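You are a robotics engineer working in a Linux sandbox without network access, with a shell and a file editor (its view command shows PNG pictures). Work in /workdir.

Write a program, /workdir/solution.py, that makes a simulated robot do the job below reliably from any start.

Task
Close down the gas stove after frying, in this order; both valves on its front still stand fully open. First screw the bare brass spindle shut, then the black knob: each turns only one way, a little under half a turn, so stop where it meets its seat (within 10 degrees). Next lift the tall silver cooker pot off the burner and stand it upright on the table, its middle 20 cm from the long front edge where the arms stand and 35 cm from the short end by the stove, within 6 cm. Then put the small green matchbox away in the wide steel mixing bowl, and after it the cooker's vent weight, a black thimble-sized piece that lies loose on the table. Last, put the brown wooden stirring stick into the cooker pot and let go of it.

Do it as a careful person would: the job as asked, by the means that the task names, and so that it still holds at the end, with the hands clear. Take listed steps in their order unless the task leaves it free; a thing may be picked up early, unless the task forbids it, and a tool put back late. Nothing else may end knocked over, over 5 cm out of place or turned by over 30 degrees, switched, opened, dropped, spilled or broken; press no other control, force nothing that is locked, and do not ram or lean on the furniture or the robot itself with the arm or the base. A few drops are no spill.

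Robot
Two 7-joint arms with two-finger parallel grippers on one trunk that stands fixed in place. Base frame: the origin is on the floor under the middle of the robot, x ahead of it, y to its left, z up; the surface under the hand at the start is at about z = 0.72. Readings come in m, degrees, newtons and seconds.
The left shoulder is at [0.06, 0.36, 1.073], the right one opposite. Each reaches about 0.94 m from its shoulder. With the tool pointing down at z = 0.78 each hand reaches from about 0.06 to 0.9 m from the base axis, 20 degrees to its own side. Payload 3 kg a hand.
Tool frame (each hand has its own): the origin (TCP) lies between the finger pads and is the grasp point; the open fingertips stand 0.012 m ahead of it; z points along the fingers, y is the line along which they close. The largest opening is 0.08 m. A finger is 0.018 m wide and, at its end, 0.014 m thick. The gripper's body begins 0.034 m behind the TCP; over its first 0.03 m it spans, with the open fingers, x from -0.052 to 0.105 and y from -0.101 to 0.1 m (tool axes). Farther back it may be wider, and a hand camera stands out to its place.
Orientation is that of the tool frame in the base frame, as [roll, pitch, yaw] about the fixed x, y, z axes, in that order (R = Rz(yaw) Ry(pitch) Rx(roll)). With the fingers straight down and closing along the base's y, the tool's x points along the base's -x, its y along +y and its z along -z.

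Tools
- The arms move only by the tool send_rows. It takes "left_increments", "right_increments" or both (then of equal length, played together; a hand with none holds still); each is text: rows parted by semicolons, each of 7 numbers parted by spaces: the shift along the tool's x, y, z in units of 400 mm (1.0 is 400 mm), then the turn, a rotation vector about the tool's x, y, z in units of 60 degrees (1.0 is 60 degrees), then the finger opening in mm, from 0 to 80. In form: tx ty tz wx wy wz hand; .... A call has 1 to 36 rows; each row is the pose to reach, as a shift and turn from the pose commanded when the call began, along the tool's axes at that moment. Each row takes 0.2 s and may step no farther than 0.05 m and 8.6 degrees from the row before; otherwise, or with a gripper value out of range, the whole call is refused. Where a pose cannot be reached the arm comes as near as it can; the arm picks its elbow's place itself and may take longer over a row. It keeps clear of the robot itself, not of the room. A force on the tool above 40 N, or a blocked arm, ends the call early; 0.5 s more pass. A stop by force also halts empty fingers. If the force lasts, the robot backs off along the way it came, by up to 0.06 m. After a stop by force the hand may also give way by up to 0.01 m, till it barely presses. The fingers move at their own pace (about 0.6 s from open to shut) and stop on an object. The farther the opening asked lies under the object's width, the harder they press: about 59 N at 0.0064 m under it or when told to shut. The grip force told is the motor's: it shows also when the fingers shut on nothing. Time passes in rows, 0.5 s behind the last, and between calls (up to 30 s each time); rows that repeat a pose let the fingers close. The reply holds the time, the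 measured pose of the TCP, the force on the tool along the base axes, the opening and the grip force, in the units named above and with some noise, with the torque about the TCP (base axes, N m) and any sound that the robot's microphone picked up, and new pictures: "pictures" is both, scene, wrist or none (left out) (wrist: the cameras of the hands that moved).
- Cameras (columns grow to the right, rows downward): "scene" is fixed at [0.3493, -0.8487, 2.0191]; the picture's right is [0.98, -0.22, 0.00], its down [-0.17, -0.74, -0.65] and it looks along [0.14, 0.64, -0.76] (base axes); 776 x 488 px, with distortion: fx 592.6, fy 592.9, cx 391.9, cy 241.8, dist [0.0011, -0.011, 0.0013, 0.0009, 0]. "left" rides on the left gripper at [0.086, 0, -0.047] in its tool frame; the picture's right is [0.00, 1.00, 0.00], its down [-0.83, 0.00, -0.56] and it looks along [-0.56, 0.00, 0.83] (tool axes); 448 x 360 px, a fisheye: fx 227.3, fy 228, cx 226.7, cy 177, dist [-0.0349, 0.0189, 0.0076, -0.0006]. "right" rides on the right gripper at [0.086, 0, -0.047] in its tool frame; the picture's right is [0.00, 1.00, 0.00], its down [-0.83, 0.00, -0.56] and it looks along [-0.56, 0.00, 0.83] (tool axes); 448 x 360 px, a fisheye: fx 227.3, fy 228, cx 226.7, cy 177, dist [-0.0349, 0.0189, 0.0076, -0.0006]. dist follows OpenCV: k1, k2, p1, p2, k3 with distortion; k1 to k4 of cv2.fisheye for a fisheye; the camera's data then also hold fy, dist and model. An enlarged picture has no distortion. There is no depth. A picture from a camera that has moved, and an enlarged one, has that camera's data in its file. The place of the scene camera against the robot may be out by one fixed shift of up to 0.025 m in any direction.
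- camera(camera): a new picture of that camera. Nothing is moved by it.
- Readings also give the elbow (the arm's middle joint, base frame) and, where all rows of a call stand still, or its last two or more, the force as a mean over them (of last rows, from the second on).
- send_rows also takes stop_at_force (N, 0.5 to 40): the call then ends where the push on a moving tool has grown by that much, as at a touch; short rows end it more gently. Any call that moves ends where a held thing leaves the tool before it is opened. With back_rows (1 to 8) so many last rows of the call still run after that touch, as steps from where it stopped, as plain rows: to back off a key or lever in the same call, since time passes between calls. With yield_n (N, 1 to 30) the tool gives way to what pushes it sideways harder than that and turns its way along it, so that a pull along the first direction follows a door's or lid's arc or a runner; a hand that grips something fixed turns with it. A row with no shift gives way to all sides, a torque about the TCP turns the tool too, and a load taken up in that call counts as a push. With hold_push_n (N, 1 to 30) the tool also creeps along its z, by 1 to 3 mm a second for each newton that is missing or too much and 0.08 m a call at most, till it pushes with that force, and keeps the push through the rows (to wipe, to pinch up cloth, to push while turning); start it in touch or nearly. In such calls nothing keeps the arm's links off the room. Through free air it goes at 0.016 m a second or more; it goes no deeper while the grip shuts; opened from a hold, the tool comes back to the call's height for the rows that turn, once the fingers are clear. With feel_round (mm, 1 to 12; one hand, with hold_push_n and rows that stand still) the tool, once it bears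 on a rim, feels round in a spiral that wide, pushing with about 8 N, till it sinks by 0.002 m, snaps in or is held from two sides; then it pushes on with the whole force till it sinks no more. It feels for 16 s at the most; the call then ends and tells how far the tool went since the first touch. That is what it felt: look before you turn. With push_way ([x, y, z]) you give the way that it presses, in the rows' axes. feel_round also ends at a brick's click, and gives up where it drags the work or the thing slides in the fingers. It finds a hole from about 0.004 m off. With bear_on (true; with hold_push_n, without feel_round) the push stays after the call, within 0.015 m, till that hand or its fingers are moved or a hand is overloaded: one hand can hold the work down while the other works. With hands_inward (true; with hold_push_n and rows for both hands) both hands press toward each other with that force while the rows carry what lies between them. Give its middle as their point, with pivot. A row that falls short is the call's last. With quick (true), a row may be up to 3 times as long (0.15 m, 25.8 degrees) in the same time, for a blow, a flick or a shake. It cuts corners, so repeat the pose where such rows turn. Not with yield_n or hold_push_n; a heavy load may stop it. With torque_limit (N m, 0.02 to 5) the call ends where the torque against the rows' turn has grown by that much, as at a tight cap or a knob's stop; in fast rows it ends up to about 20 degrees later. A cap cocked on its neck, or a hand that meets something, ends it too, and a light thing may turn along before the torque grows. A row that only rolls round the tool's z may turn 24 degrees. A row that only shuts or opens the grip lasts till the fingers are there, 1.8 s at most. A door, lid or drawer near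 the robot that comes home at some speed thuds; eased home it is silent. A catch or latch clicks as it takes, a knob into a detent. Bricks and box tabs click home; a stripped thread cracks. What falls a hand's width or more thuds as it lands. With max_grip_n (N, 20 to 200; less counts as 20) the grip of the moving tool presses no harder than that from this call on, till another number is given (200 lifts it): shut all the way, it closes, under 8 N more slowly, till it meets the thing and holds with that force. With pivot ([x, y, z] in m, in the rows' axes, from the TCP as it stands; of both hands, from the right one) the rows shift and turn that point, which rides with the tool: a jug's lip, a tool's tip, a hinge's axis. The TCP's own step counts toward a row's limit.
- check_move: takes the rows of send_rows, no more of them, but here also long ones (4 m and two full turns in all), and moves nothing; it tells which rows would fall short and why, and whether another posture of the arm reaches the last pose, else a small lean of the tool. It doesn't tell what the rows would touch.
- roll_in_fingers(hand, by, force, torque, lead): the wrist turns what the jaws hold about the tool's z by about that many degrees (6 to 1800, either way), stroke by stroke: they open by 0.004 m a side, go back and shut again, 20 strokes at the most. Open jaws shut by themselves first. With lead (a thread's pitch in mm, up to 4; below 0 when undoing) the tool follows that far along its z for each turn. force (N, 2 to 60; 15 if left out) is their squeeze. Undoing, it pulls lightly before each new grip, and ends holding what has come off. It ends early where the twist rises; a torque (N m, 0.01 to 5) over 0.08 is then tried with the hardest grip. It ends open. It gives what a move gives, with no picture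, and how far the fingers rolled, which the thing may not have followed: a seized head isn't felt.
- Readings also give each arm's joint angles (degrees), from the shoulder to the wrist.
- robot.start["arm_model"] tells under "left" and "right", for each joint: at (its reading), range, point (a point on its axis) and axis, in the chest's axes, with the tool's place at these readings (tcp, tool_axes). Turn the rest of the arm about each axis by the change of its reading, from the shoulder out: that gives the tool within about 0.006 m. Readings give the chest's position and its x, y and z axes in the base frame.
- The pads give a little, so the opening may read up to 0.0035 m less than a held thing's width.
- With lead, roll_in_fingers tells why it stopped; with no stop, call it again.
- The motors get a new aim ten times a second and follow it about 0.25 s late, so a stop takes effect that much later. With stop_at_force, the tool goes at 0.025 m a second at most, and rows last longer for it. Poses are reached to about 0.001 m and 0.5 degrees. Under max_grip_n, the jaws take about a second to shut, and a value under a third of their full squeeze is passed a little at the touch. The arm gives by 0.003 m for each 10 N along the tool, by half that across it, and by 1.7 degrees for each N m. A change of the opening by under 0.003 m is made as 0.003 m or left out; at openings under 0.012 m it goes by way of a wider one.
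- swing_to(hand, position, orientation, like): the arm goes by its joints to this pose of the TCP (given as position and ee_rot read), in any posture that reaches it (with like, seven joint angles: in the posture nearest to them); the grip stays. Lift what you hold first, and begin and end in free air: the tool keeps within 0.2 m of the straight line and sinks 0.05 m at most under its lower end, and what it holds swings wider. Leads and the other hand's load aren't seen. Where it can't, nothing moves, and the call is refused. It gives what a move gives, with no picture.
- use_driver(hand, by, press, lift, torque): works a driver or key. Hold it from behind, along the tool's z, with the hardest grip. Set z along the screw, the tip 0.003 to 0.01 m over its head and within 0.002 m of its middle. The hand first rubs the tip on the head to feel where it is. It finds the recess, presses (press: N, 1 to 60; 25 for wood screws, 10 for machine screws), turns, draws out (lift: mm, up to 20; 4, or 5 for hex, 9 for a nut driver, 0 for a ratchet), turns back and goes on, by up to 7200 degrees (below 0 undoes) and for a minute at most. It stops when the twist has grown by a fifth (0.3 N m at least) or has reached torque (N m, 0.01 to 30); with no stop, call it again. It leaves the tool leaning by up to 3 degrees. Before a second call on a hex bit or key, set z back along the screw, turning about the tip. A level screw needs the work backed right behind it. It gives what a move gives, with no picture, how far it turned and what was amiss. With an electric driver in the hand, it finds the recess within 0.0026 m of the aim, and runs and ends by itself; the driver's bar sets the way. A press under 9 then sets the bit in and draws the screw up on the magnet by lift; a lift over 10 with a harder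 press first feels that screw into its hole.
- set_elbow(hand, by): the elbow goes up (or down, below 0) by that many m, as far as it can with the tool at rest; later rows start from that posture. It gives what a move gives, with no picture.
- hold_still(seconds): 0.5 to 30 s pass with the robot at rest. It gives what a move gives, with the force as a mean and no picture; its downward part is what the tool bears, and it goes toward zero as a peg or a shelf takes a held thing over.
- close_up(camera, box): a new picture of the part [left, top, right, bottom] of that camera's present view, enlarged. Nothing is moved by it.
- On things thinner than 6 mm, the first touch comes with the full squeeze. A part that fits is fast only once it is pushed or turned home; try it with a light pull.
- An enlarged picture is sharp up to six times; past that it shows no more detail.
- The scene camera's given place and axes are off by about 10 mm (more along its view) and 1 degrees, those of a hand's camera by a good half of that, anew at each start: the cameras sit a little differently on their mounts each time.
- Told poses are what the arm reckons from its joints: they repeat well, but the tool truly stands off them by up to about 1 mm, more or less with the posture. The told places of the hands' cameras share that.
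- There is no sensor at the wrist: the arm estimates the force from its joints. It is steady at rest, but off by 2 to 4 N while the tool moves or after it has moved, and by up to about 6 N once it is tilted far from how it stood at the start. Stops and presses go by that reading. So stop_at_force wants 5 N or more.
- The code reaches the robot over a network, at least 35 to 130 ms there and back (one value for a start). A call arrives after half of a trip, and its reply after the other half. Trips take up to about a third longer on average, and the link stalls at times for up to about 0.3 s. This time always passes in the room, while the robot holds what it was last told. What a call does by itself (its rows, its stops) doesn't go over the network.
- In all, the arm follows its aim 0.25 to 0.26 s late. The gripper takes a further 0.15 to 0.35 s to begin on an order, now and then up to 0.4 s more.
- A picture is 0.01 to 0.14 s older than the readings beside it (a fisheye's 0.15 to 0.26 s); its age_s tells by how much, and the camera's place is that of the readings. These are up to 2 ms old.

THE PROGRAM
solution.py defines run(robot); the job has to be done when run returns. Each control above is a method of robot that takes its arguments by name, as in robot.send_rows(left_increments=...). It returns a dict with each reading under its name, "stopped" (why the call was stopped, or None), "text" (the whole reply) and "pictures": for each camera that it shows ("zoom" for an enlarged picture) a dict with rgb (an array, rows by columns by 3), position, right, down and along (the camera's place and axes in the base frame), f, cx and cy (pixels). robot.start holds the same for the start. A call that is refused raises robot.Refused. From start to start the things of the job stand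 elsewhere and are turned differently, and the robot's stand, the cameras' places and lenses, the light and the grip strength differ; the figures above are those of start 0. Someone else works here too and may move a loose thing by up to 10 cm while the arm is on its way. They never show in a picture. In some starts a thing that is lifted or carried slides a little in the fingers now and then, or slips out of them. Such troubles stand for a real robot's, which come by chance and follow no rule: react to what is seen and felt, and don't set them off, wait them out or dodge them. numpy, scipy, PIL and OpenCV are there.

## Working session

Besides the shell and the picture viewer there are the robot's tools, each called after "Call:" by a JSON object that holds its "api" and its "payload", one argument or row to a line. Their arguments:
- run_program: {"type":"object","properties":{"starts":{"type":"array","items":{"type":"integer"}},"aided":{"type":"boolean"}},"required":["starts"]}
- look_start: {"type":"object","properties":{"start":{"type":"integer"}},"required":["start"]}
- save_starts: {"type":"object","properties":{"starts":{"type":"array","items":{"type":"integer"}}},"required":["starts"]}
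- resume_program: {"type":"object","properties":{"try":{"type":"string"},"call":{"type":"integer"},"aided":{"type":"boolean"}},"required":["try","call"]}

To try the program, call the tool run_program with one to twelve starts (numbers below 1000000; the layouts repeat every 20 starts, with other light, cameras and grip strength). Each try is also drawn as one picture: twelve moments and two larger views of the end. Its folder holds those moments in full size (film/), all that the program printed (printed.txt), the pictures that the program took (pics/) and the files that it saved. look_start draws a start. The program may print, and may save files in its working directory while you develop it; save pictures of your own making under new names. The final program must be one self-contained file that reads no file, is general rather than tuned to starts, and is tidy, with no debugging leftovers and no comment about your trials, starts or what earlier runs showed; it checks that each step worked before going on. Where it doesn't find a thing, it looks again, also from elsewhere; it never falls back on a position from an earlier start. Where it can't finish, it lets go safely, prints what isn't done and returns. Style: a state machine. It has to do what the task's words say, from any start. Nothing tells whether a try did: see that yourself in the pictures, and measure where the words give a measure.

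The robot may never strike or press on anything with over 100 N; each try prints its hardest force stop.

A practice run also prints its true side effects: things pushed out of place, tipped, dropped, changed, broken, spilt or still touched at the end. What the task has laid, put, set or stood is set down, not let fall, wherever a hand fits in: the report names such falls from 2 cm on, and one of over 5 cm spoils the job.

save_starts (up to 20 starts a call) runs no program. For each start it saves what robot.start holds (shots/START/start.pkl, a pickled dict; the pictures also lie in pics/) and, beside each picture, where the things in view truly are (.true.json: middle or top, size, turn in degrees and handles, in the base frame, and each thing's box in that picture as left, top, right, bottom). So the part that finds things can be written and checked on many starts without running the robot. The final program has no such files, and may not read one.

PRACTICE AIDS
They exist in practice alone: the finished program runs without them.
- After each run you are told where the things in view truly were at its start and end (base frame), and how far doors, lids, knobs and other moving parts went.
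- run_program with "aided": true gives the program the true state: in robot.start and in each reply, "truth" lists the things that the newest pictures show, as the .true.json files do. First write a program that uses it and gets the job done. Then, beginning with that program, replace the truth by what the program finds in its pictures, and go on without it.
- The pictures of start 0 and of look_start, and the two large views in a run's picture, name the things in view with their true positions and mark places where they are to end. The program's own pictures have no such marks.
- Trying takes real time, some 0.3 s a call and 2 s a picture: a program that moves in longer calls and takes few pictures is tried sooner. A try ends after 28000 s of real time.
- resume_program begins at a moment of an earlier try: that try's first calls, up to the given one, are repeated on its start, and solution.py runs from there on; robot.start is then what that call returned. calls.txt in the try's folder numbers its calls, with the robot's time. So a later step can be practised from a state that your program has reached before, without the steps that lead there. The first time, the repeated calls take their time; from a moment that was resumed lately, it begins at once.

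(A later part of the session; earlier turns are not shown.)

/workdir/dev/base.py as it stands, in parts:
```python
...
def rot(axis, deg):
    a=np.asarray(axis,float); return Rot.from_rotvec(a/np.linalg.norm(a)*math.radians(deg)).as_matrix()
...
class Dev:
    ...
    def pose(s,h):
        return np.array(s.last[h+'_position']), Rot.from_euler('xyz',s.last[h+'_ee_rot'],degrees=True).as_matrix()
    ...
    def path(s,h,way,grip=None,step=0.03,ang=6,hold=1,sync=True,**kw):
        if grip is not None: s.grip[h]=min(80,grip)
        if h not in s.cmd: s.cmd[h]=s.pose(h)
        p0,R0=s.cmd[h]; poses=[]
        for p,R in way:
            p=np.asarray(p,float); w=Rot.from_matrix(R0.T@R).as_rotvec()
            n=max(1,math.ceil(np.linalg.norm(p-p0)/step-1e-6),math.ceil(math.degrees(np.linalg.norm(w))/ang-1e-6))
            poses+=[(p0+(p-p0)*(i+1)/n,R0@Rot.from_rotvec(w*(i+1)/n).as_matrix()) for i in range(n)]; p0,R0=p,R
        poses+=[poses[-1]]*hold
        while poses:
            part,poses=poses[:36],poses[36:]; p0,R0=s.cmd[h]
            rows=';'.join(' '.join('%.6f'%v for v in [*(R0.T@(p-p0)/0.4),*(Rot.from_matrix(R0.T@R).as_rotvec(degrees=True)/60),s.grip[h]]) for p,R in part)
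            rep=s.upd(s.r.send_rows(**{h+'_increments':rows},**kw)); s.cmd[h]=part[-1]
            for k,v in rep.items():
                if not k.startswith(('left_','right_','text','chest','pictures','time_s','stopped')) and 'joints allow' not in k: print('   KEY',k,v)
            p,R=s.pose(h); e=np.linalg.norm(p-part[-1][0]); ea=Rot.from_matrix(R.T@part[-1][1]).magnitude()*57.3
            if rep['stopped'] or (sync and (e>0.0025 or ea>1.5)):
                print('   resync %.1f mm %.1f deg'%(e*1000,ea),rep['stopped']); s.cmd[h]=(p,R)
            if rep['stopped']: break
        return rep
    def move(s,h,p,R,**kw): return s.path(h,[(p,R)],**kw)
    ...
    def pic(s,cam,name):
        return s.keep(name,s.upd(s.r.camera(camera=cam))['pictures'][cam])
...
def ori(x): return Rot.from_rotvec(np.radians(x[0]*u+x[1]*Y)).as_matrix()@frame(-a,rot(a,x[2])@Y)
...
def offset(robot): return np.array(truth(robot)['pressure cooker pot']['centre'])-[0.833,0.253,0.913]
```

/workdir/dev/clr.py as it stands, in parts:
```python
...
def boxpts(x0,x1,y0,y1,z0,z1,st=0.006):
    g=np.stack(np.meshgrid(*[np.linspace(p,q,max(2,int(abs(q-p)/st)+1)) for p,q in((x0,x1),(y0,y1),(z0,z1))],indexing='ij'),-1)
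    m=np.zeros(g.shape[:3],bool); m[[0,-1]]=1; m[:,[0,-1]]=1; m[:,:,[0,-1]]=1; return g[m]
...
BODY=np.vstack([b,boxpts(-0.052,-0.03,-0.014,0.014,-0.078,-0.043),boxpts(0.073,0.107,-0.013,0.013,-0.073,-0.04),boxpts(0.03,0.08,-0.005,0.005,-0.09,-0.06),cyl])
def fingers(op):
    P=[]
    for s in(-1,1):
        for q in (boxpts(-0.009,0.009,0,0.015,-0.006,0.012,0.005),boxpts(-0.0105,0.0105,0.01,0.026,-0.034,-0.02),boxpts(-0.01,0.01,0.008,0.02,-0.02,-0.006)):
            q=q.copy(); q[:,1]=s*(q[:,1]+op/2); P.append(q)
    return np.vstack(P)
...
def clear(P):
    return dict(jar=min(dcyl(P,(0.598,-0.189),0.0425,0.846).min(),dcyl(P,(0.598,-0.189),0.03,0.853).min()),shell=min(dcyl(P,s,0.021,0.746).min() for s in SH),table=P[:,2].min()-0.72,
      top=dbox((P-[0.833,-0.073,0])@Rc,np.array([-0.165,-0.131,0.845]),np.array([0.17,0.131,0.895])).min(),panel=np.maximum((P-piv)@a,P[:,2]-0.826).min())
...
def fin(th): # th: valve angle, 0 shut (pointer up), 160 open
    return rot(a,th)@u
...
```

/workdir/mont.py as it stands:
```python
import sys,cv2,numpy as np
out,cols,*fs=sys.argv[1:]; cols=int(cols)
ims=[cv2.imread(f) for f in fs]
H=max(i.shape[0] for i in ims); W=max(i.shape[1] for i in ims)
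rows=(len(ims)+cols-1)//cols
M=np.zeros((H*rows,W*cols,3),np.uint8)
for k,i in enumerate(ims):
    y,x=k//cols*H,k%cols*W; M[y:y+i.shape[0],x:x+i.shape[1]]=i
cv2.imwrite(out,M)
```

View /workdir/start0/pics/000_scene.png

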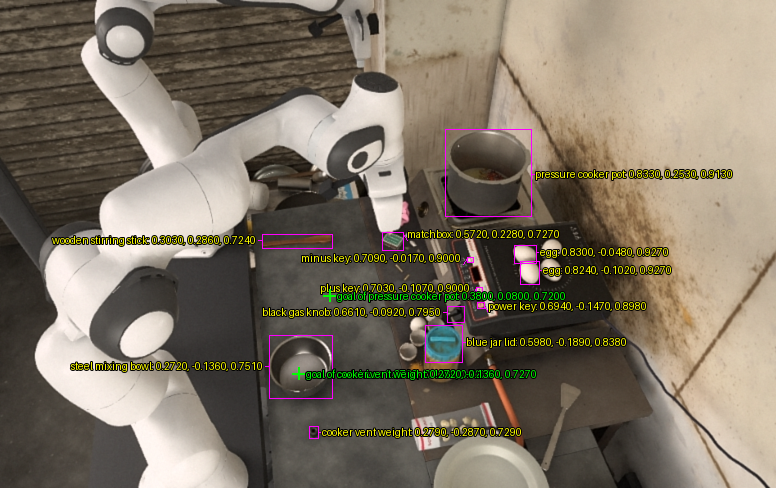

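```bash
cd /workdir; ls runs/002_start1 runs/003_start1 runs/004_start1 runs/007_start16; python mont.py v/m.png 4 runs/007_start16/b{0,1,2,3}z.png runs/007_start8/b{0,1,2,3}z.png runs/007_start2/b{0,1,2,3}.png; cat shots/0/pics/000_scene.true.json | head -c 3000
```

```text
runs/002_start1:
calls.txt
film
film.png
l1.pkl
l1.png
l1z.pkl
l1z.png
l2.pkl
l2.png
l2z.pkl
l2z.png
l3.pkl
l3.png
l3z.pkl
l3z.png
l4.pkl
l4.png
l4z.pkl
l4z.png
pics
printed.txt
r1.pkl
r1.png
r1z.pkl
r1z.png
r2.pkl
r2.png
r2z.pkl
r2z.png
r3.pkl
r3.png
r3z.pkl
r3z.png
s_hand.pkl
s_hand.png
s_handz.pkl
s_handz.png
s_kn.pkl
s_kn.png
s_knz.pkl
s_knz.png
s_sp.pkl
s_sp.png
s_spz.pkl
s_spz.png
solution.py

runs/003_start1:
calls.txt
film
film.png
hx10.pkl
hx10.png
hx80.pkl
hx80.png
hy10.pkl
hy10.png
hy80.pkl
hy80.png
left0.pkl
left0.png
left0z.pkl
left0z.png
left1.pkl
left1.png
left1z.pkl
left1z.png
left2.pkl
left2.png
left2z.pkl
left2z.png
left3.pkl
left3.png
left3z.pkl
left3z.png
left4.pkl
left4.png
left4z.pkl
left4z.png
left5.pkl
left5.png
left5z.pkl
left5z.png
left6.pkl
left6.png
left6z.pkl
left6z.png
left7.pkl
left7.png
left7z.pkl
left7z.png
pics
printed.txt
right0.pkl
right0.png
right0k.pkl
right0k.png
right0z.pkl
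right0z.png
right1.pkl
right1.png
right1k.pkl
right1k.png
right1z.pkl
right1z.png
right2.pkl
right2.png
right2k.pkl
right2k.png
right2z.pkl
right2z.png
right3.pkl
right3.png
right3k.pkl
right3k.png
right3z.pkl
right3z.png
right4.pkl
right4.png
right4k.pkl
right4k.png
right4z.pkl
right4z.png
right5.pkl
right5.png
right5k.pkl
right5k.png
right5z.pkl
right5z.png
right6.pkl
right6.png
right6k.pkl
right6k.png
right6z.pkl
right6z.png
right7.pkl
right7.png
right7k.pkl
right7k.png
right7z.pkl
right7z.png
solution.py
tmp.pkl
tmp.png

runs/004_start1:
calls.txt
film
film.png
left20.pkl
left20.png
left20_-1.pkl
left20_-1.png
left20_1.pkl
left20_1.png
left50.pkl
left50.png
left50_-1.pkl
left50_-1.png
left50_1.pkl
left50_1.png
left80.pkl
left80.png
left80_-1.pkl
left80_-1.png
left80_1.pkl
left80_1.png
leftboth.pkl
leftboth.png
pics
printed.txt
right20.pkl
right20.png
right50.pkl
right50.png
right50_-1.pkl
right50_-1.png
right50_1.pkl
right50_1.png
right80.pkl
right80.png
right80_-1.pkl
right80_-1.png
right80_1.pkl
right80_1.png
solution.py

runs/007_start16:
b0.pkl
b0.png
b0z.pkl
b0z.png
b1.pkl
b1.png
b1z.pkl
b1z.png
b2.pkl
b2.png
b2z.pkl
b2z.png
b3.pkl
b3.png
b3z.pkl
b3z.png
calls.txt
film
film.png
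pics
printed.txt
solution.py
{"time_s": 0.0, "things": [{"name": "black gas knob", "centre": [0.661, -0.092, 0.795], "handles": [[0.657, -0.092, 0.798]], "moves": "turns", "axis": [-0.85, 0.0, 0.53], "pivot": [0.671, -0.092, 0.788], "now": 160.0, "shut_open": [0.0, 160.0], "box": [447, 306, 464, 322]}, {"name": "pressure cooker pot", "centre": [0.833, 0.253, 0.913], "size": [0.22, 0.22, 0.135], "yaw": -90.0, "tilt": 0, "foot_top_z": [0.845, 0.98], "box": [445, 129, 531, 216]}, {"name": "cooking table", "top": [0.535, -0.316, 0.72], "size": [1.478, 0.704], "yaw": -90.0}, {"name": "matchbox", "centre": [0.572, 0.228, 0.727], "size": [0.05, 0.036, 0.015], "yaw": -42.0, "tilt": 0, "foot_top_z": [0.72, 0.735], "box": [382, 232, 403, 250]}, {"name": "steel mixing bowl", "centre": [0.272, -0.136, 0.751], "size": [0.146, 0.146, 0.062], "yaw": 73.0, "tilt": 0, "foot_top_z": [0.72, 0.782], "box": [269, 335, 332, 398]}, {"name": "cooker vent weight", "centre": [0.279, -0.287, 0.729], "size": [0.019, 0.019, 0.018], "yaw": 101.0, "tilt": 0, "foot_top_z": [0.72, 0.738], "box": [309, 426, 318, 438]}, {"name": "wooden stirring stick", "centre": [0.303, 0.286, 0.724], "size": [0.2, 0.024, 0.009], "yaw": 175.0, "tilt": 0, "foot_top_z": [0.72, 0.729], "box": [262, 234, 332, 248]}, {"name": "plus key", "centre": [0.703, -0.107, 0.9], "handles": [[0.703, -0.107, 0.901]], "moves": "slides", "axis": [0.22, -0.01, -0.98], "now": -0.0, "shut_open": [0.0, 0.002], "box": [476, 287, 482, 293]}, {"name": "power key", "centre": [0.694, -0.147, 0.898], "handles": [[0.693, -0.147, 0.9]], "moves": "slides", "axis": [0.22, -0.01, -0.98], "now": -0.0, "shut_open": [0.0, 0.002], "box": [477, 302, 484, 308]}, {"name": "minus key", "centre": [0.709, -0.017, 0.9], "handles": [[0.709, -0.017, 0.901]], "moves":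 "slides", "axis": [0.22, -0.01, -0.98], "now": -0.0, "shut_open": [0.0, 0.002], "box": [467, 257, 473, 262]}, {"name": "blue jar lid", "centre": [0.598, -0.189, 0.838], "size": [0.081, 0.081, 0.028], "yaw": -90.0, "tilt": 0, "foot_top_z": [0.824, 0.853], "box": [425, 325, 462, 362]}, {"name": "egg", "centre": [0.824, -0.102, 0.927], "size": [0.042, 0.042, 0.056], "yaw": 169.0, "tilt": 94, "foot_top_z": [0.897, 0.956], "box": [520, 261, 539, 284]}, {"name": "egg", "centre": [0.83, -0.048, 0.927], "size": [0.042, 0.042, 0.056], "yaw": 22.0, "tilt": 94, "foot_top_z": [0.897, 0.956], "box": [514, 245, 536, 263]}]}
```

View /workdir/v/m.png

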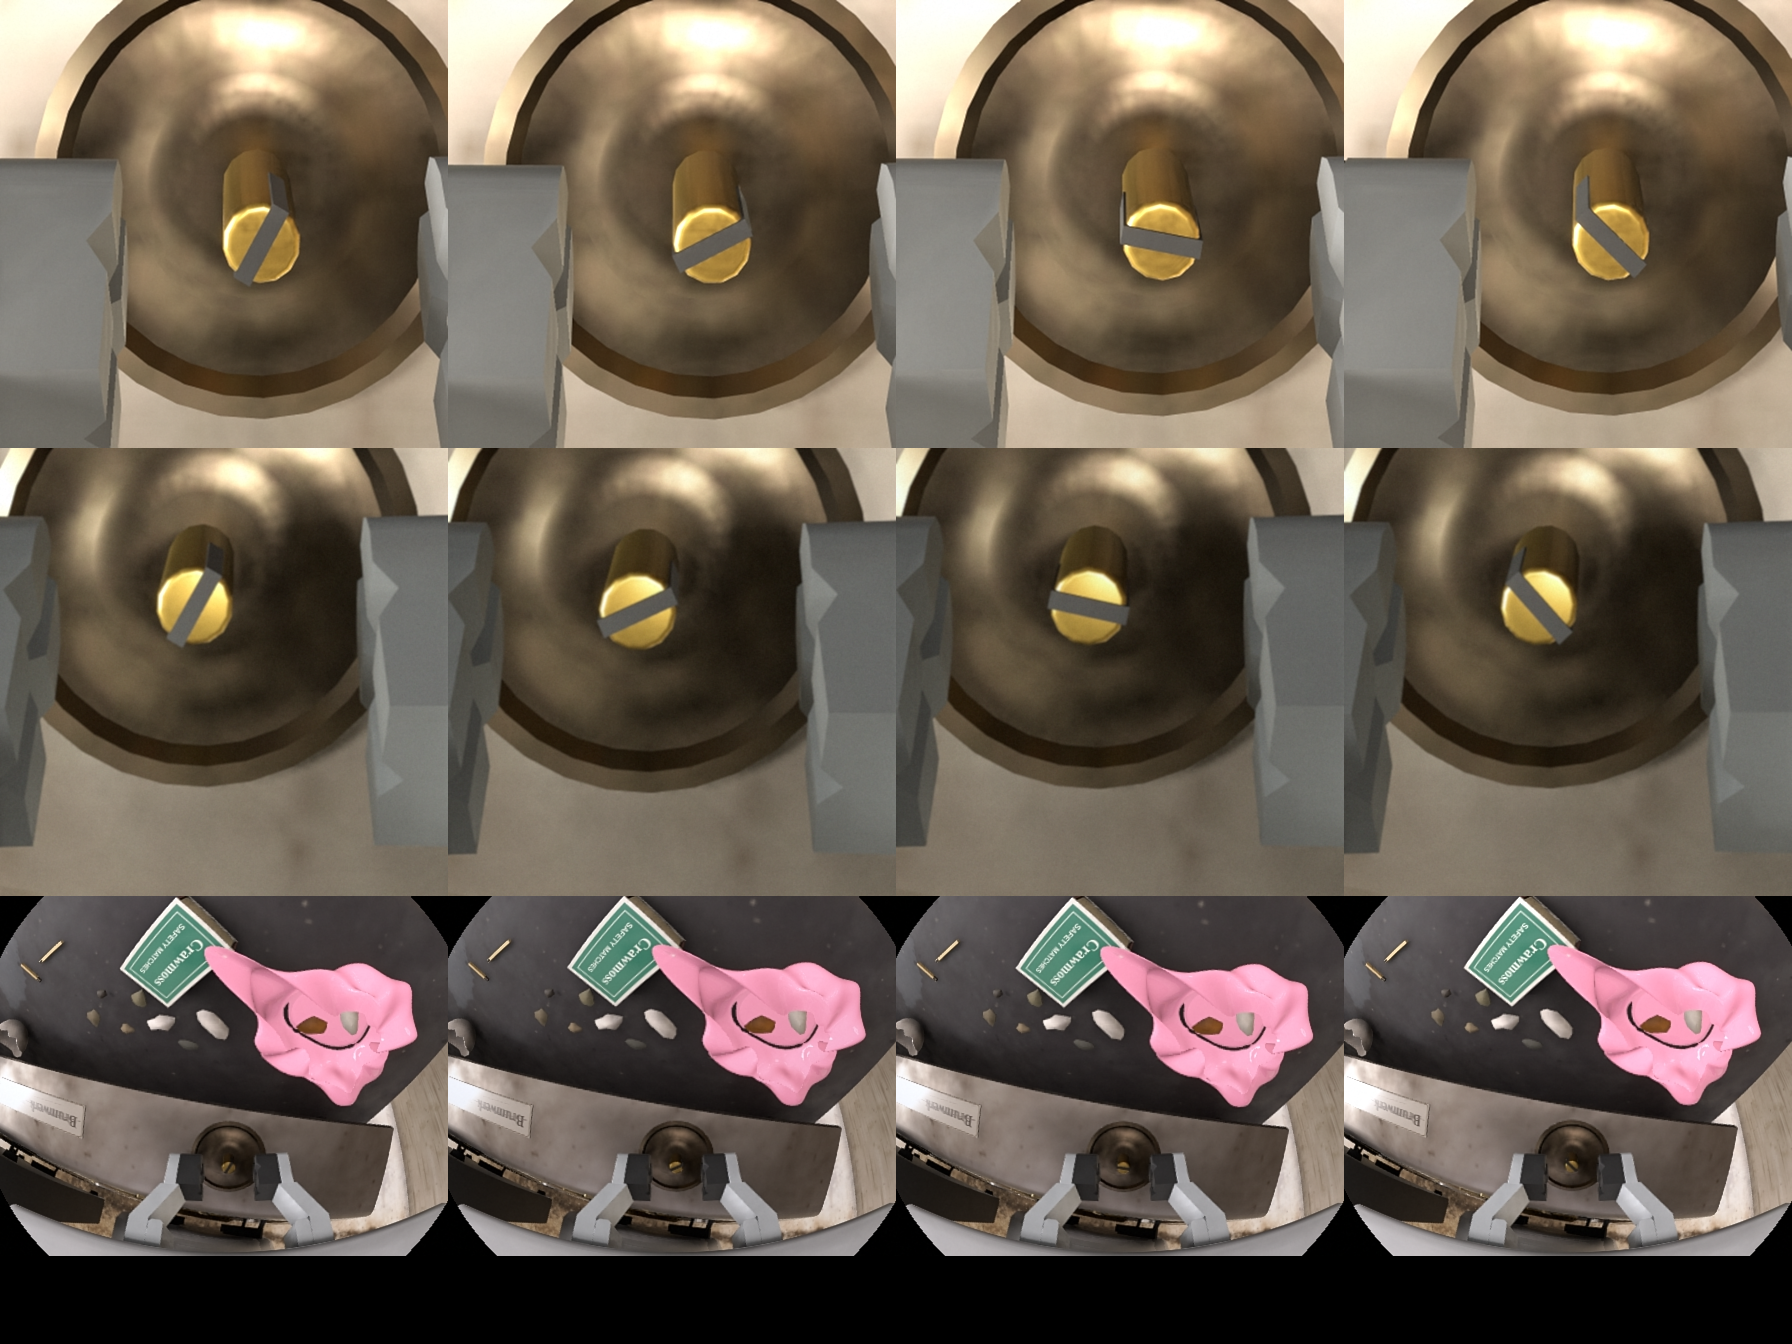

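```bash
cd /workdir; python mont.py v/m.png 4 runs/002_start1/r{1,2,3}.png runs/002_start1/s_knz.png runs/002_start1/r{1,2,3}z.png runs/003_start1/right3k.png; cat dev/clr3.py; head -50 dev/clr.py
```

```text
import sys; sys.path.insert(0,'dev')
from clr import *
from scipy.optimize import minimize
B=BODY[::3]
def ori(x): return Rot.from_rotvec(np.radians(x[0]*u+x[1]*Y)).as_matrix()@frame(-a,rot(a,x[2])@Y)   # x0: lean toward -y/+y, x1: lean up
def ev(x,s,ths,detail=False):
    R=ori(x); op=np.clip(x[3],0,80)/1000; F=fingers(op); idle=F[F[:,1]*s<0][::3]
    m=(1,'')
    for th in ths:
        f=fin(th); back=np.cross(a,f)
        tip=piv+a*0.020+f*0.018+back*0.013
        T=tip-R@np.array([0,s*(op/2+0.007),0.012])
        c=clear(np.vstack([B,idle])@R.T+T)
        Q=idle@R.T+T-piv; c['knob']=(dcyl(np.c_[Q@u,Q@Y,Q@a],(0,0),0.019,0.028).min()+0.012) if op>0.002 else 1
        k=min(c,key=c.get); m=min(m,(c[k],k+str(th)))
    return m if detail else -m[0]+0.002*max(0,np.hypot(x[0],x[1])-30)
rng=np.random.default_rng(0)
if __name__=='__main__':
  print(ori([20,0,0])[:,2],ori([0,20,0])[:,2])
  for ths in ((160,120,80,40,0),(160,120,80),(80,40,0),(340,300,260),(260,220,180),(160,120),(120,80),(80,40),(40,0),(220,180)):
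    C=[(np.r_[rng.uniform(-30,30,2),rng.uniform(0,360),rng.choice([0,30,55,80,80])],rng.choice([-1,1])) for _ in range(1500)]
    C.sort(key=lambda c:ev(*c,ths)); out=[]
    for x,s in C[:8]:
        o=minimize(ev,x,args=(s,ths),method='Nelder-Mead',options=dict(initial_simplex=np.vstack([x,x+np.eye(4)*6]),maxfev=150)); out.append((round(-o.fun*1000,1),o.x.round(0).tolist(),int(s),ev(o.x,s,ths,1)[1]))
    out.sort(reverse=True); print(ths); [print('    ',o) for o in out[:4]]
import numpy as np
from scipy.spatial.transform import Rotation as Rot
def rot(axis,deg): a=np.asarray(axis,float); return Rot.from_rotvec(a/np.linalg.norm(a)*np.radians(deg)).as_matrix()
a=np.array([-0.848,0,0.530]); u=np.array([0.530,0,0.848]); piv=np.array([0.671,-0.092,0.788]); Y=np.array([0,1.,0])
def boxpts(x0,x1,y0,y1,z0,z1,st=0.006):
    g=np.stack(np.meshgrid(*[np.linspace(p,q,max(2,int(abs(q-p)/st)+1)) for p,q in((x0,x1),(y0,y1),(z0,z1))],indexing='ij'),-1)
    m=np.zeros(g.shape[:3],bool); m[[0,-1]]=1; m[:,[0,-1]]=1; m[:,:,[0,-1]]=1; return g[m]
b=boxpts(-1,1,-0.102,0.102,-0.1,-0.034,0.007) if 0 else boxpts(-0.03,0.03,-0.102,0.102,-0.1,-0.034,0.007)
b[:,0]*=np.interp(b[:,2],[-0.1,-0.085,-0.042,-0.034],[1.03,1.03,0.72,0.58])
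t=np.linspace(0,2*np.pi,30)
cyl=np.array([[0.045*np.cos(k),0.045*np.sin(k),z] for k in t for z in np.linspace(-0.17,-0.1,6)])
BODY=np.vstack([b,boxpts(-0.052,-0.03,-0.014,0.014,-0.078,-0.043),boxpts(0.073,0.107,-0.013,0.013,-0.073,-0.04),boxpts(0.03,0.08,-0.005,0.005,-0.09,-0.06),cyl])
def fingers(op):
    P=[]
    for s in(-1,1):
        for q in (boxpts(-0.009,0.009,0,0.015,-0.006,0.012,0.005),boxpts(-0.0105,0.0105,0.01,0.026,-0.034,-0.02),boxpts(-0.01,0.01,0.008,0.02,-0.02,-0.006)):
            q=q.copy(); q[:,1]=s*(q[:,1]+op/2); P.append(q)
    return np.vstack(P)
SH=np.array([(0.529,-0.141),(0.568,-0.108),(0.572,-0.068),(0.615,-0.088),(0.617,-0.129),(0.618,-0.048),(0.642,0.025)])
def dcyl(P,c,r,top):
    dr=np.hypot(P[:,0]-c[0],P[:,1]-c[1])-r; dz=P[:,2]-top
    return np.where((dr>0)&(dz>0),np.hypot(dr,dz),np.maximum(dr,dz))
def dbox(Q,lo,hi):
    d=np.maximum(lo-Q,Q-hi); return np.linalg.norm(np.maximum(d,0),axis=1)+np.minimum(d.max(1),0)
Rc=rot([0,0,1],-4)
def clear(P):
    return dict(jar=min(dcyl(P,(0.598,-0.189),0.0425,0.846).min(),dcyl(P,(0.598,-0.189),0.03,0.853).min()),shell=min(dcyl(P,s,0.021,0.746).min() for s in SH),table=P[:,2].min()-0.72,
      top=dbox((P-[0.833,-0.073,0])@Rc,np.array([-0.165,-0.131,0.845]),np.array([0.17,0.131,0.895])).min(),panel=np.maximum((P-piv)@a,P[:,2]-0.826).min())
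def frame(z,y): return np.stack([np.cross(y,z),y,z],1)
def fin(th): # th: valve angle, 0 shut (pointer up), 160 open
    return rot(a,th)@u
if __name__=='__main__':
    print(fin(160))
    for kind,op in (('across',0.018),('ends',0.044)):
      F=np.vstack([BODY,fingers(op)])
      for gmax in (0,10,20):
        print(kind,'gamma<=',gmax)
        for th in range(160,-1,-10):
            f=fin(th); n=np.cross(a,f); y=n if kind=='across' else f
            best=(-1,)
            for sg in(1,-1):
              for beta in range(-60,61,10):
                for gam in sorted({-gmax,0,gmax}):
                    R=frame(-a,sg*y)@rot([0,1,0],beta)@rot([1,0,0],gam)
                    T=piv+a*0.022-R[:,2]*0.007
                    c=clear(F@R.T+T); m=min(c,key=c.get)
                    if c[m]>best[0]: best=(c[m],m,sg,beta,gam,(-R[:,2]).round(2),R[:,0].round(2))
            print('  ',th,round(best[0]*1000),*best[1:])
```

View /workdir/v/m.png

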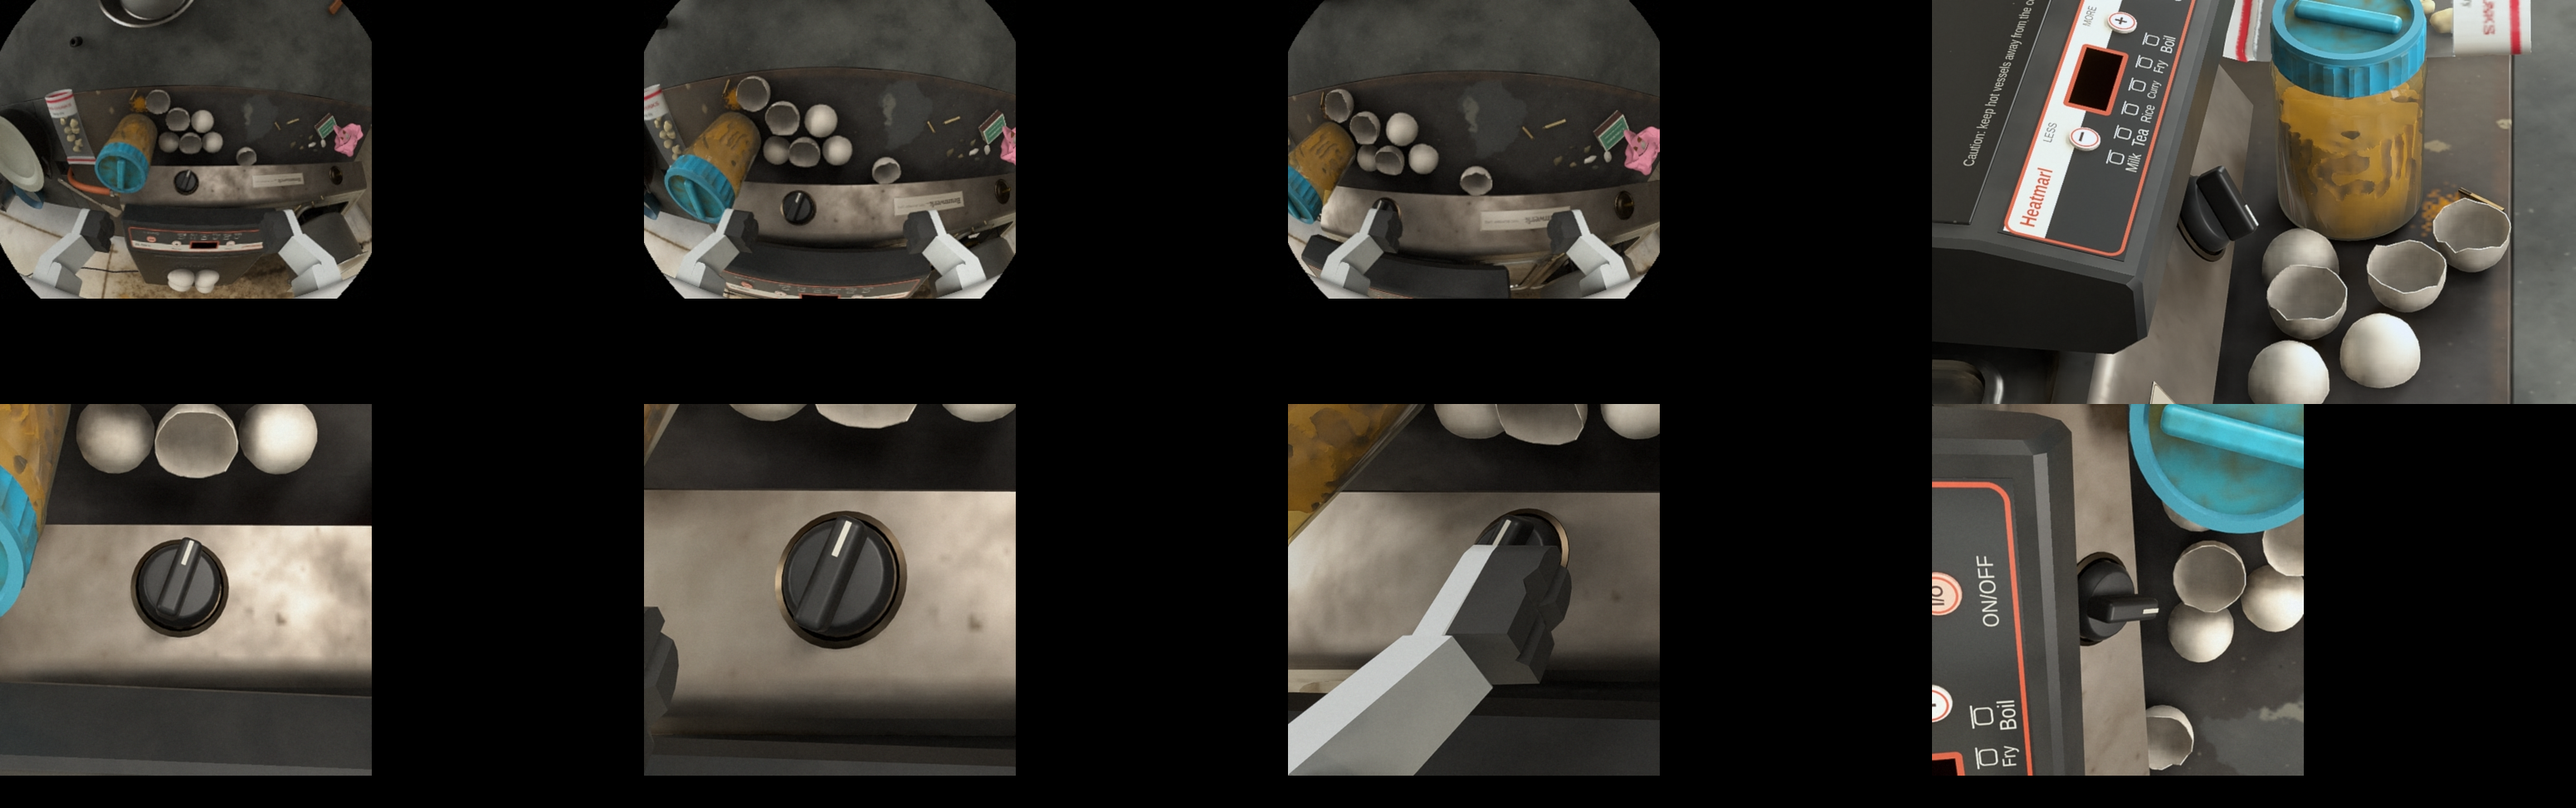

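```bash
cd /workdir; sed -i "s/'pictures','time_s','stopped'))/'pictures','time_s','stopped','truth'))/" dev/base.py
cat > dev/push.py <<'EOF'
import sys; sys.path.insert(0,'dev')
from clr import *
from clr3 import ori
def tipbox(y0,y1):
    return boxpts(-0.009,0.009,y0,y1,-0.006,0.012,0.002)
def push_point(R,pts,th,depth=0.018,r=0.014,delta=25):
    W=pts@R.T; h=W@a; lift=depth-h.min(); W=W[h+lift<0.027]
    f=fin(th); b=np.cross(a,f); n2=b*np.cos(np.radians(delta))+f*np.sin(np.radians(delta)); c=f*r+b*0.005
    N=np.array([b,n2,a]); return piv+np.linalg.solve(N,[c@b-(W@b).min(),c@n2-(W@n2).min(),lift])
if __name__=='__main__':
  for name,x,op,pts,ths in (('A',[-27,12,41],0,tipbox(-0.014,0.014),range(175,30,-15)),('B',[-2,8,4],0.08,tipbox(-0.054,-0.04),range(115,-20,-15)),('B2',[-18,4,37],0,tipbox(-0.014,0.014),range(115,-20,-15))):
    R=ori(x); print(name,R[:,0].round(2),R[:,1].round(2),R[:,2].round(2))
    for th in ths:
        T=push_point(R,pts,th); c=clear(BODY@R.T+T); cf=clear(fingers(op)@R.T+T); q=T-piv
        print(th,(np.array([q@a,q[1],q@u])*1000).round(1),{k:round(v*1000) for k,v in c.items()},{k:round(v*1000) for k,v in cf.items()})
EOF
python dev/push.py
```

```text
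A [-0.75 -0.55 -0.36] [-0.18  0.7  -0.69] [ 0.63 -0.45 -0.63]
175 [ 35.4 -17.7 -10.8] {'jar': 8, 'shell': 10, 'table': 23, 'top': 16, 'panel': 36} {'jar': 25, 'shell': 31, 'table': 56, 'top': 32, 'panel': 18}
160 [ 35.4 -13.8 -11.3] {'jar': 10, 'shell': 13, 'table': 22, 'top': 17, 'panel': 36} {'jar': 29, 'shell': 30, 'table': 56, 'top': 33, 'panel': 18}
145 [ 35.4  -4.9 -18. ] {'jar': 11, 'shell': 14, 'table': 17, 'top': 21, 'panel': 36} {'jar': 37, 'shell': 24, 'table': 50, 'top': 39, 'panel': 18}
130 [ 35.4  13.1 -25.7] {'jar': 19, 'shell': 20, 'table': 10, 'top': 26, 'panel': 36} {'jar': 53, 'shell': 18, 'table': 44, 'top': 47, 'panel': 18}
115 [ 35.4  19.7 -24.3] {'jar': 25, 'shell': 19, 'table': 11, 'top': 26, 'panel': 36} {'jar': 59, 'shell': 19, 'table': 45, 'top': 46, 'panel': 18}
100 [ 35.4  22.4 -21.2] {'jar': 29, 'shell': 18, 'table': 14, 'top': 24, 'panel': 36} {'jar': 62, 'shell': 22, 'table': 48, 'top': 44, 'panel': 18}
85 [ 35.4  24.1 -17.6] {'jar': 32, 'shell': 17, 'table': 17, 'top': 23, 'panel': 36} {'jar': 64, 'shell': 25, 'table': 51, 'top': 41, 'panel': 18}
70 [ 35.4  25.1 -13.5] {'jar': 36, 'shell': 16, 'table': 21, 'top': 21, 'panel': 36} {'jar': 66, 'shell': 28, 'table': 54, 'top': 37, 'panel': 18}
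55 [35.4 26.1 -8.5] {'jar': 40, 'shell': 17, 'table': 25, 'top': 18, 'panel': 36} {'jar': 68, 'shell': 33, 'table': 58, 'top': 33, 'panel': 18}
40 [35.4 26.3 -2.2] {'jar': 44, 'shell': 19, 'table': 30, 'top': 16, 'panel': 36} {'jar': 69, 'shell': 38, 'table': 64, 'top': 28, 'panel': 18}
B [-0.64 -0.07 -0.76] [-0.02  1.   -0.07] [ 0.77 -0.03 -0.64]
115 [ 30.1  52.1 -22.6] {'jar': 5, 'shell': 5, 'table': 8, 'top': 35, 'panel': 59} {'jar': 41, 'shell': 20, 'table': 46, 'top': 52, 'panel': 16}
100 [ 30.1  63.  -20.4] {'jar': 16, 'shell': 10, 'table': 10, 'top': 35, 'panel': 59} {'jar': 52, 'shell': 22, 'table': 48, 'top': 51, 'panel': 16}
85 [ 30.1  67.8 -16. ] {'jar': 21, 'shell': 14, 'table': 14, 'top': 33, 'panel': 59} {'jar': 57, 'shell': 26, 'table': 52, 'top': 47, 'panel': 16}
70 [ 30.1  68.2 -12.1] {'jar': 21, 'shell': 15, 'table': 17, 'top': 31, 'panel': 59} {'jar': 58, 'shell': 29, 'table': 55, 'top': 43, 'panel': 16}
55 [30.1 67.7 -8.3] {'jar': 21, 'shell': 14, 'table': 20, 'top': 28, 'panel': 59} {'jar': 58, 'shell': 32, 'table': 58, 'top': 39, 'panel': 16}
40 [30.1 66.2 -4.7] {'jar': 19, 'shell': 13, 'table': 23, 'top': 26, 'panel': 59} {'jar': 56, 'shell': 35, 'table': 61, 'top': 36, 'panel': 16}
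25 [30.1 65.3  1.6] {'jar': 18, 'shell': 13, 'table': 28, 'top': 23, 'panel': 59} {'jar': 56, 'shell': 41, 'table': 67, 'top': 30, 'panel': 16}
10 [30.1 63.4 15.3] {'jar': 16, 'shell': 17, 'table': 40, 'top': 16, 'panel': 59} {'jar': 55, 'shell': 52, 'table': 78, 'top': 16, 'panel': 16}
-5 [30.1 58.6 21.1] {'jar': 12, 'shell': 21, 'table': 45, 'top': 12, 'panel': 59} {'jar': 52, 'shell': 57, 'table': 83, 'top': 10, 'panel': 16}
B2 [-0.62 -0.56 -0.54] [-0.15  0.77 -0.63] [ 0.77 -0.31 -0.56]
115 [ 34.4  19.3 -25.4] {'jar': 8, 'shell': 3, 'table': 11, 'top': 35, 'panel': 42} {'jar': 55, 'shell': 18, 'table': 44, 'top': 51, 'panel': 18}
100 [ 34.4  21.7 -22.3] {'jar': 11, 'shell': 6, 'table': 13, 'top': 34, 'panel': 42} {'jar': 58, 'shell': 21, 'table': 46, 'top': 49, 'panel': 18}
85 [ 34.4  23.6 -18.7] {'jar': 15, 'shell': 10, 'table': 16, 'top': 32, 'panel': 42} {'jar': 60, 'shell': 24, 'table': 49, 'top': 45, 'panel': 18}
70 [ 34.4  24.2 -14.7] {'jar': 18, 'shell': 12, 'table': 20, 'top': 30, 'panel': 42} {'jar': 61, 'shell': 27, 'table': 53, 'top': 42, 'panel': 18}
55 [34.4 25.9 -9.4] {'jar': 23, 'shell': 13, 'table': 24, 'top': 27, 'panel': 42} {'jar': 63, 'shell': 32, 'table': 57, 'top': 36, 'panel': 18}
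40 [34.4 28.4  0.1] {'jar': 32, 'shell': 17, 'table': 32, 'top': 23, 'panel': 42} {'jar': 66, 'shell': 40, 'table': 65, 'top': 27, 'panel': 18}
25 [34.4 26.6  5.2] {'jar': 34, 'shell': 21, 'table': 37, 'top': 21, 'panel': 42} {'jar': 65, 'shell': 45, 'table': 70, 'top': 22, 'panel': 18}
10 [34.4 23.9  9.9] {'jar': 36, 'shell': 25, 'table': 41, 'top': 20, 'panel': 42} {'jar': 63, 'shell': 50, 'table': 74, 'top': 18, 'panel': 18}
-5 [34.4 19.2 16.5] {'jar': 30, 'shell': 30, 'table': 46, 'top': 18, 'panel': 42} {'jar': 60, 'shell': 57, 'table': 79, 'top': 12, 'panel': 18}
```

```bash
cd /workdir; cat > dev/push2.py <<'EOF'
import sys; sys.path.insert(0,'dev')
from push import *
from scipy.optimize import minimize
pts=boxpts(-0.009,0.009,-0.014,0.014,-0.006,0.012,0.0045); B=np.vstack([BODY[::2],fingers(0)[::2]]); NB=len(BODY[::2])
def ev(x,th):
    R=ori(x); T=push_point(R,pts,th); c=clear(BODY[::2]@R.T+T); cf=clear(fingers(0)[::2]@R.T+T); cf.pop('panel')
    return {k:min(c[k],cf.get(k,1)) for k in c}
def cost(x,ths): return -min(min(ev(x,t).values()) for t in ths)+0.0005*max(0,np.hypot(x[0],x[1])-34)
for ths in ((172,160,140),(140,120,100),(100,80,60),(60,40,20),(20,5,-8),(172,150,130,100,70,40,20,5,-8)):
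    best=[]
    for x0 in ([-27,12,41],[-18,4,37],[-30,10,60],[-25,0,20]):
        o=minimize(cost,x0,args=(ths,),method='Nelder-Mead',options=dict(initial_simplex=np.vstack([x0,x0+np.eye(3)*6]),maxfev=120)); best.append((round(-o.fun*1000,1),o.x.round(0).tolist()))
    print(ths,sorted(best,reverse=True))
EOF
time python dev/push2.py
```

```text
(172, 160, 140) [(np.float64(15.7), [-31.0, 16.0, 41.0]), (np.float64(15.7), [-32.0, 15.0, 40.0]), (np.float64(15.7), [-32.0, 15.0, 40.0]), (np.float64(15.7), [-32.0, 15.0, 40.0])]
(140, 120, 100) [(np.float64(19.2), [-29.0, 16.0, 40.0]), (np.float64(19.2), [-29.0, 16.0, 40.0]), (np.float64(19.0), [-29.0, 17.0, 40.0]), (np.float64(13.2), [-32.0, 17.0, 29.0])]
(100, 80, 60) [(np.float64(24.1), [-25.0, 14.0, 35.0]), (np.float64(24.1), [-25.0, 14.0, 35.0]), (np.float64(24.1), [-25.0, 13.0, 35.0]), (np.float64(21.2), [-28.0, 15.0, 23.0])]
(60, 40, 20) [(np.float64(26.2), [-22.0, 7.0, 36.0]), (np.float64(26.2), [-22.0, 7.0, 36.0]), (np.float64(26.2), [-22.0, 7.0, 36.0]), (np.float64(25.6), [-24.0, 9.0, 31.0])]
(20, 5, -8) [(np.float64(19.9), [-24.0, 9.0, 21.0]), (np.float64(18.8), [-15.0, -5.0, 45.0]), (np.float64(16.9), [-17.0, 5.0, 30.0]), (np.float64(15.4), [-22.0, 9.0, 36.0])]
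(172, 150, 130, 100, 70, 40, 20, 5, -8) [(np.float64(11.6), [-26.0, 13.0, 43.0]), (np.float64(11.6), [-26.0, 13.0, 43.0]), (np.float64(11.6), [-26.0, 13.0, 43.0]), (np.float64(6.6), [-34.0, 9.0, 26.0])]
real	0m10.954s
user	0m11.045s
sys	0m0.053s
```

```bash
cd /workdir; cat > dev/e7.py <<'EOF'
def fin(th): return rot(a,th)@u
TIP=np.stack(np.meshgrid(np.linspace(-.009,.009,10),np.linspace(-.014,.014,15),np.linspace(-.006,.012,10)),-1).reshape(-1,3)
KEYS=np.array([[5,-23,9,23],[40,-22,8,34],[80,-25,14,35],[120,-29,16,40],[150,-31,15,41]],float)
def push_pose(piv,th,depth=0.018,r=0.014,delta=25):
    R=ori([np.interp(th,KEYS[:,0],KEYS[:,i]) for i in (1,2,3)])
    W=TIP@R.T; h=W@a; lift=depth-h.min(); W=W[h+lift<0.027]
    f=fin(th); b=np.cross(a,f); n2=b*np.cos(np.radians(delta))+f*np.sin(np.radians(delta)); c=f*r+b*0.005
    return piv+np.linalg.solve(np.array([b,n2,a]),[c@b-(W@b).min(),c@n2-(W@n2).min(),lift]),R
def now(rep,name='black gas knob'):
    T=rep['truth']; T=T['things'] if isinstance(T,dict) and 'things' in T else T
    return [t['now'] for t in T if t['name']==name]
def run(robot):
    D=Dev(robot); h='right'
    piv=np.array([0.671,-0.092,0.788])+offset(robot)
    def pr(n,r):
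        p,R=D.pose(h); q=p-D.cmd[h][0]
        print(n,np.round(np.array([q@a,q[1],q@u])*1000,1),'F',np.round(r[h+'_force'],1),np.round(r[h+'_joint angles']),now(robot.camera(camera='scene')))
    P,R=push_pose(piv,178)
    pr('high',D.move(h,P-R[:,2]*0.10+[0,0,0.12],R,grip=0))
    pr('back',D.move(h,P-R[:,2]*0.06,R)); D.pic(h,'back')
    pr('in',D.move(h,P,R,step=0.01)); D.pic(h,'in')
    th=178
    for to in (160,140,120,100,80,60,40,20,5,-5,-12):
        way=[push_pose(piv,t) for t in np.arange(th-3,to-0.1,-3).tolist()+[to]]; th=to
        pr(f'{to}',D.path(h,way,step=0.004,sync=False)); D.pic(h,f'k{to}')
    P,R=push_pose(piv,10); D.move(h,P,R); pr('out',D.move(h,P+a*0.05,R)); D.pic(h,'out')
EOF
cat dev/base.py dev/e7.py > solution.py
```

```text
(no output)
```

Call:
{"api": "run_program", "payload": {
  "starts": [1],
  "aided": true
}}

```text
start 1: the program ran to its end; ended at 34 s after 45 calls; force stops 0; side effects: none; picture: runs/008_start1/film.png
truly, at the start (base frame, m): brass gas spindle middle [0.661, 0.272, 0.795], turned to 160.0 degrees (shut 0.0, open 160.0); black gas knob middle [0.661, -0.092, 0.795], turned to 160.0 degrees (shut 0.0, open 160.0); pressure cooker pot middle [0.833, 0.253, 0.913], turned -90.0 degrees; cooking table top [0.535, -0.316, 0.72], turned -90.0 degrees; matchbox middle [0.572, 0.228, 0.727], turned -42.0 degrees; steel mixing bowl middle [0.332, -0.146, 0.751], turned 29.0 degrees; cooker vent weight middle [0.407, -0.288, 0.729], turned 47.0 degrees; wooden stirring stick middle [0.248, 0.229, 0.724], turned -34.0 degrees; blue jar lid middle [0.598, -0.189, 0.838], turned -90.0 degrees; power key middle [0.694, -0.147, 0.898], slid to -0.0 (shut 0.0, open 0.002)
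truly, at the end (base frame, m): brass gas spindle middle [0.661, 0.272, 0.795], turned to 160.0 degrees (shut 0.0, open 160.0); black gas knob middle [0.661, -0.092, 0.795], turned to 14.0 degrees (shut 0.0, open 160.0); pressure cooker pot middle [0.833, 0.253, 0.913], turned -90.0 degrees; cooking table top [0.535, -0.316, 0.72], turned -90.0 degrees; matchbox middle [0.572, 0.228, 0.727], turned -42.0 degrees; steel mixing bowl middle [0.332, -0.146, 0.751], turned 29.0 degrees; cooker vent weight middle [0.407, -0.288, 0.729], turned 47.0 degrees; wooden stirring stick middle [0.248, 0.229, 0.724], turned -34.0 degrees; eggshell half middle [0.616, -0.084, 0.732], turned 10.0 degrees; eggshell half middle [0.576, -0.061, 0.732], turned 110.0 degrees; eggshell half middle [0.623, -0.041, 0.732], turned -40.0 degrees; eggshell half middle [0.563, -0.107, 0.732], turned 160.0 degrees; blue jar lid middle [0.598, -0.189, 0.838], turned -90.0 degrees; eggshell half middle [0.623, -0.126, 0.732], turned 60.0 degrees; plus key middle [0.703, -0.107, 0.9], slid to -0.0 (shut 0.0, open 0.002); turmeric jar middle [0.598, -0.189, 0.781], turned -90.0 degrees
truly, parts that move: brass gas spindle turns from 0 (shut) to 160 (open) degrees: 160 at the start, 160 to 160 on the way, 160 at the end; black gas knob turns from 0 (shut) to 160 (open) degrees: 160 at the start, 11 to 160 on the way, 14 at the end; power key slides from 0 (shut) to 2 (open) mm: -0 at the start, -0 to -0 on the way, -0 at the end; plus key slides from 0 (shut) to 2 (open) mm: -0 at the start, -0 to -0 on the way, -0 at the end; minus key slides from 0 (shut) to 2 (open) mm: -0 at the start, -0 to -0 on the way, -0 at the end
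high [-0.3  0.7 -0.1] F [ 0.6 -0.6  0.4] [  3.  21.  43. 117. -72.  70.  60.] [160.0]
back [ 0.4 -0.1 -0.4] F [ 1.4 -0.4  0.8] [  6.  38.  35. 114. -88.  68.  73.] [160.0]
in [ 0.6  0.3 -0.2] F [0.8 0.3 1.9] [  6.  44.  31. 110. -92.  64.  73.] [160.0]
160 [-0.2 -0.9  0.4] F [ 0.6 -2.3  1.1] [  6.  44.  31. 109. -92.  65.  73.] [160.0]
140 [ 0.2 -1.  -0.9] F [-1.1 -5.4  1.9] [  7.  46.  31. 108. -92.  65.  74.] [148.2]
120 [-0.2 -4.  -0.9] F [-3.9 -9.9  2.2] [  8.  47.  31. 106. -92.  65.  74.] [132.3]
100 [-0.9 -4.7 -2.8] F [-3.8 -9.3 -1.9] [  8.  46.  31. 107. -93.  63.  77.] [120.7]
80 [-0.6 -2.9 -3.8] F [-2.9 -7.4 -6. ] [  8.  46.  31. 108. -95.  61.  81.] [101.9]
60 [-0.8 -1.7 -5.6] F [-1.2 -4.8 -8.7] [   7.   45.   31.  109. -100.   61.   84.] [89.5]
40 [-0.6  0.1 -4.2] F [-2.4 -1.9 -7.8] [   7.   44.   31.  110. -103.   60.   87.] [58.4]
20 [-0.9  1.9 -1.4] F [ 1.3  3.2 -7.9] [   7.   44.   31.  109. -102.   61.   92.] [35.8]
5 [-1.4  3.2  0.5] F [ 6.3  8.  -6. ] [   7.   44.   31.  109. -102.   60.   96.] [25.4]
-5 [0.4 0.5 1.3] F [1.  0.4 2.9] [   6.   43.   31.  110. -101.   60.   95.] [11.0]
-12 [ 1.   1.1 -0.7] F [-0.8 -0.1 -0.1] [   6.   42.   31.  110. -101.   60.   95.] [11.0]
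out [ 0.4  0.2 -0.2] F [ 1.5 -0.1 -0.7] [  7.  36.  33. 118. -98.  61.  97.] [14.0]
```

```bash
cd /workdir; python mont.py v/m.png 4 runs/008_start1/{back,in,k140,k100,k60,k20,k5,k-5,k-12,out}.png
```

```text
(no output)
```

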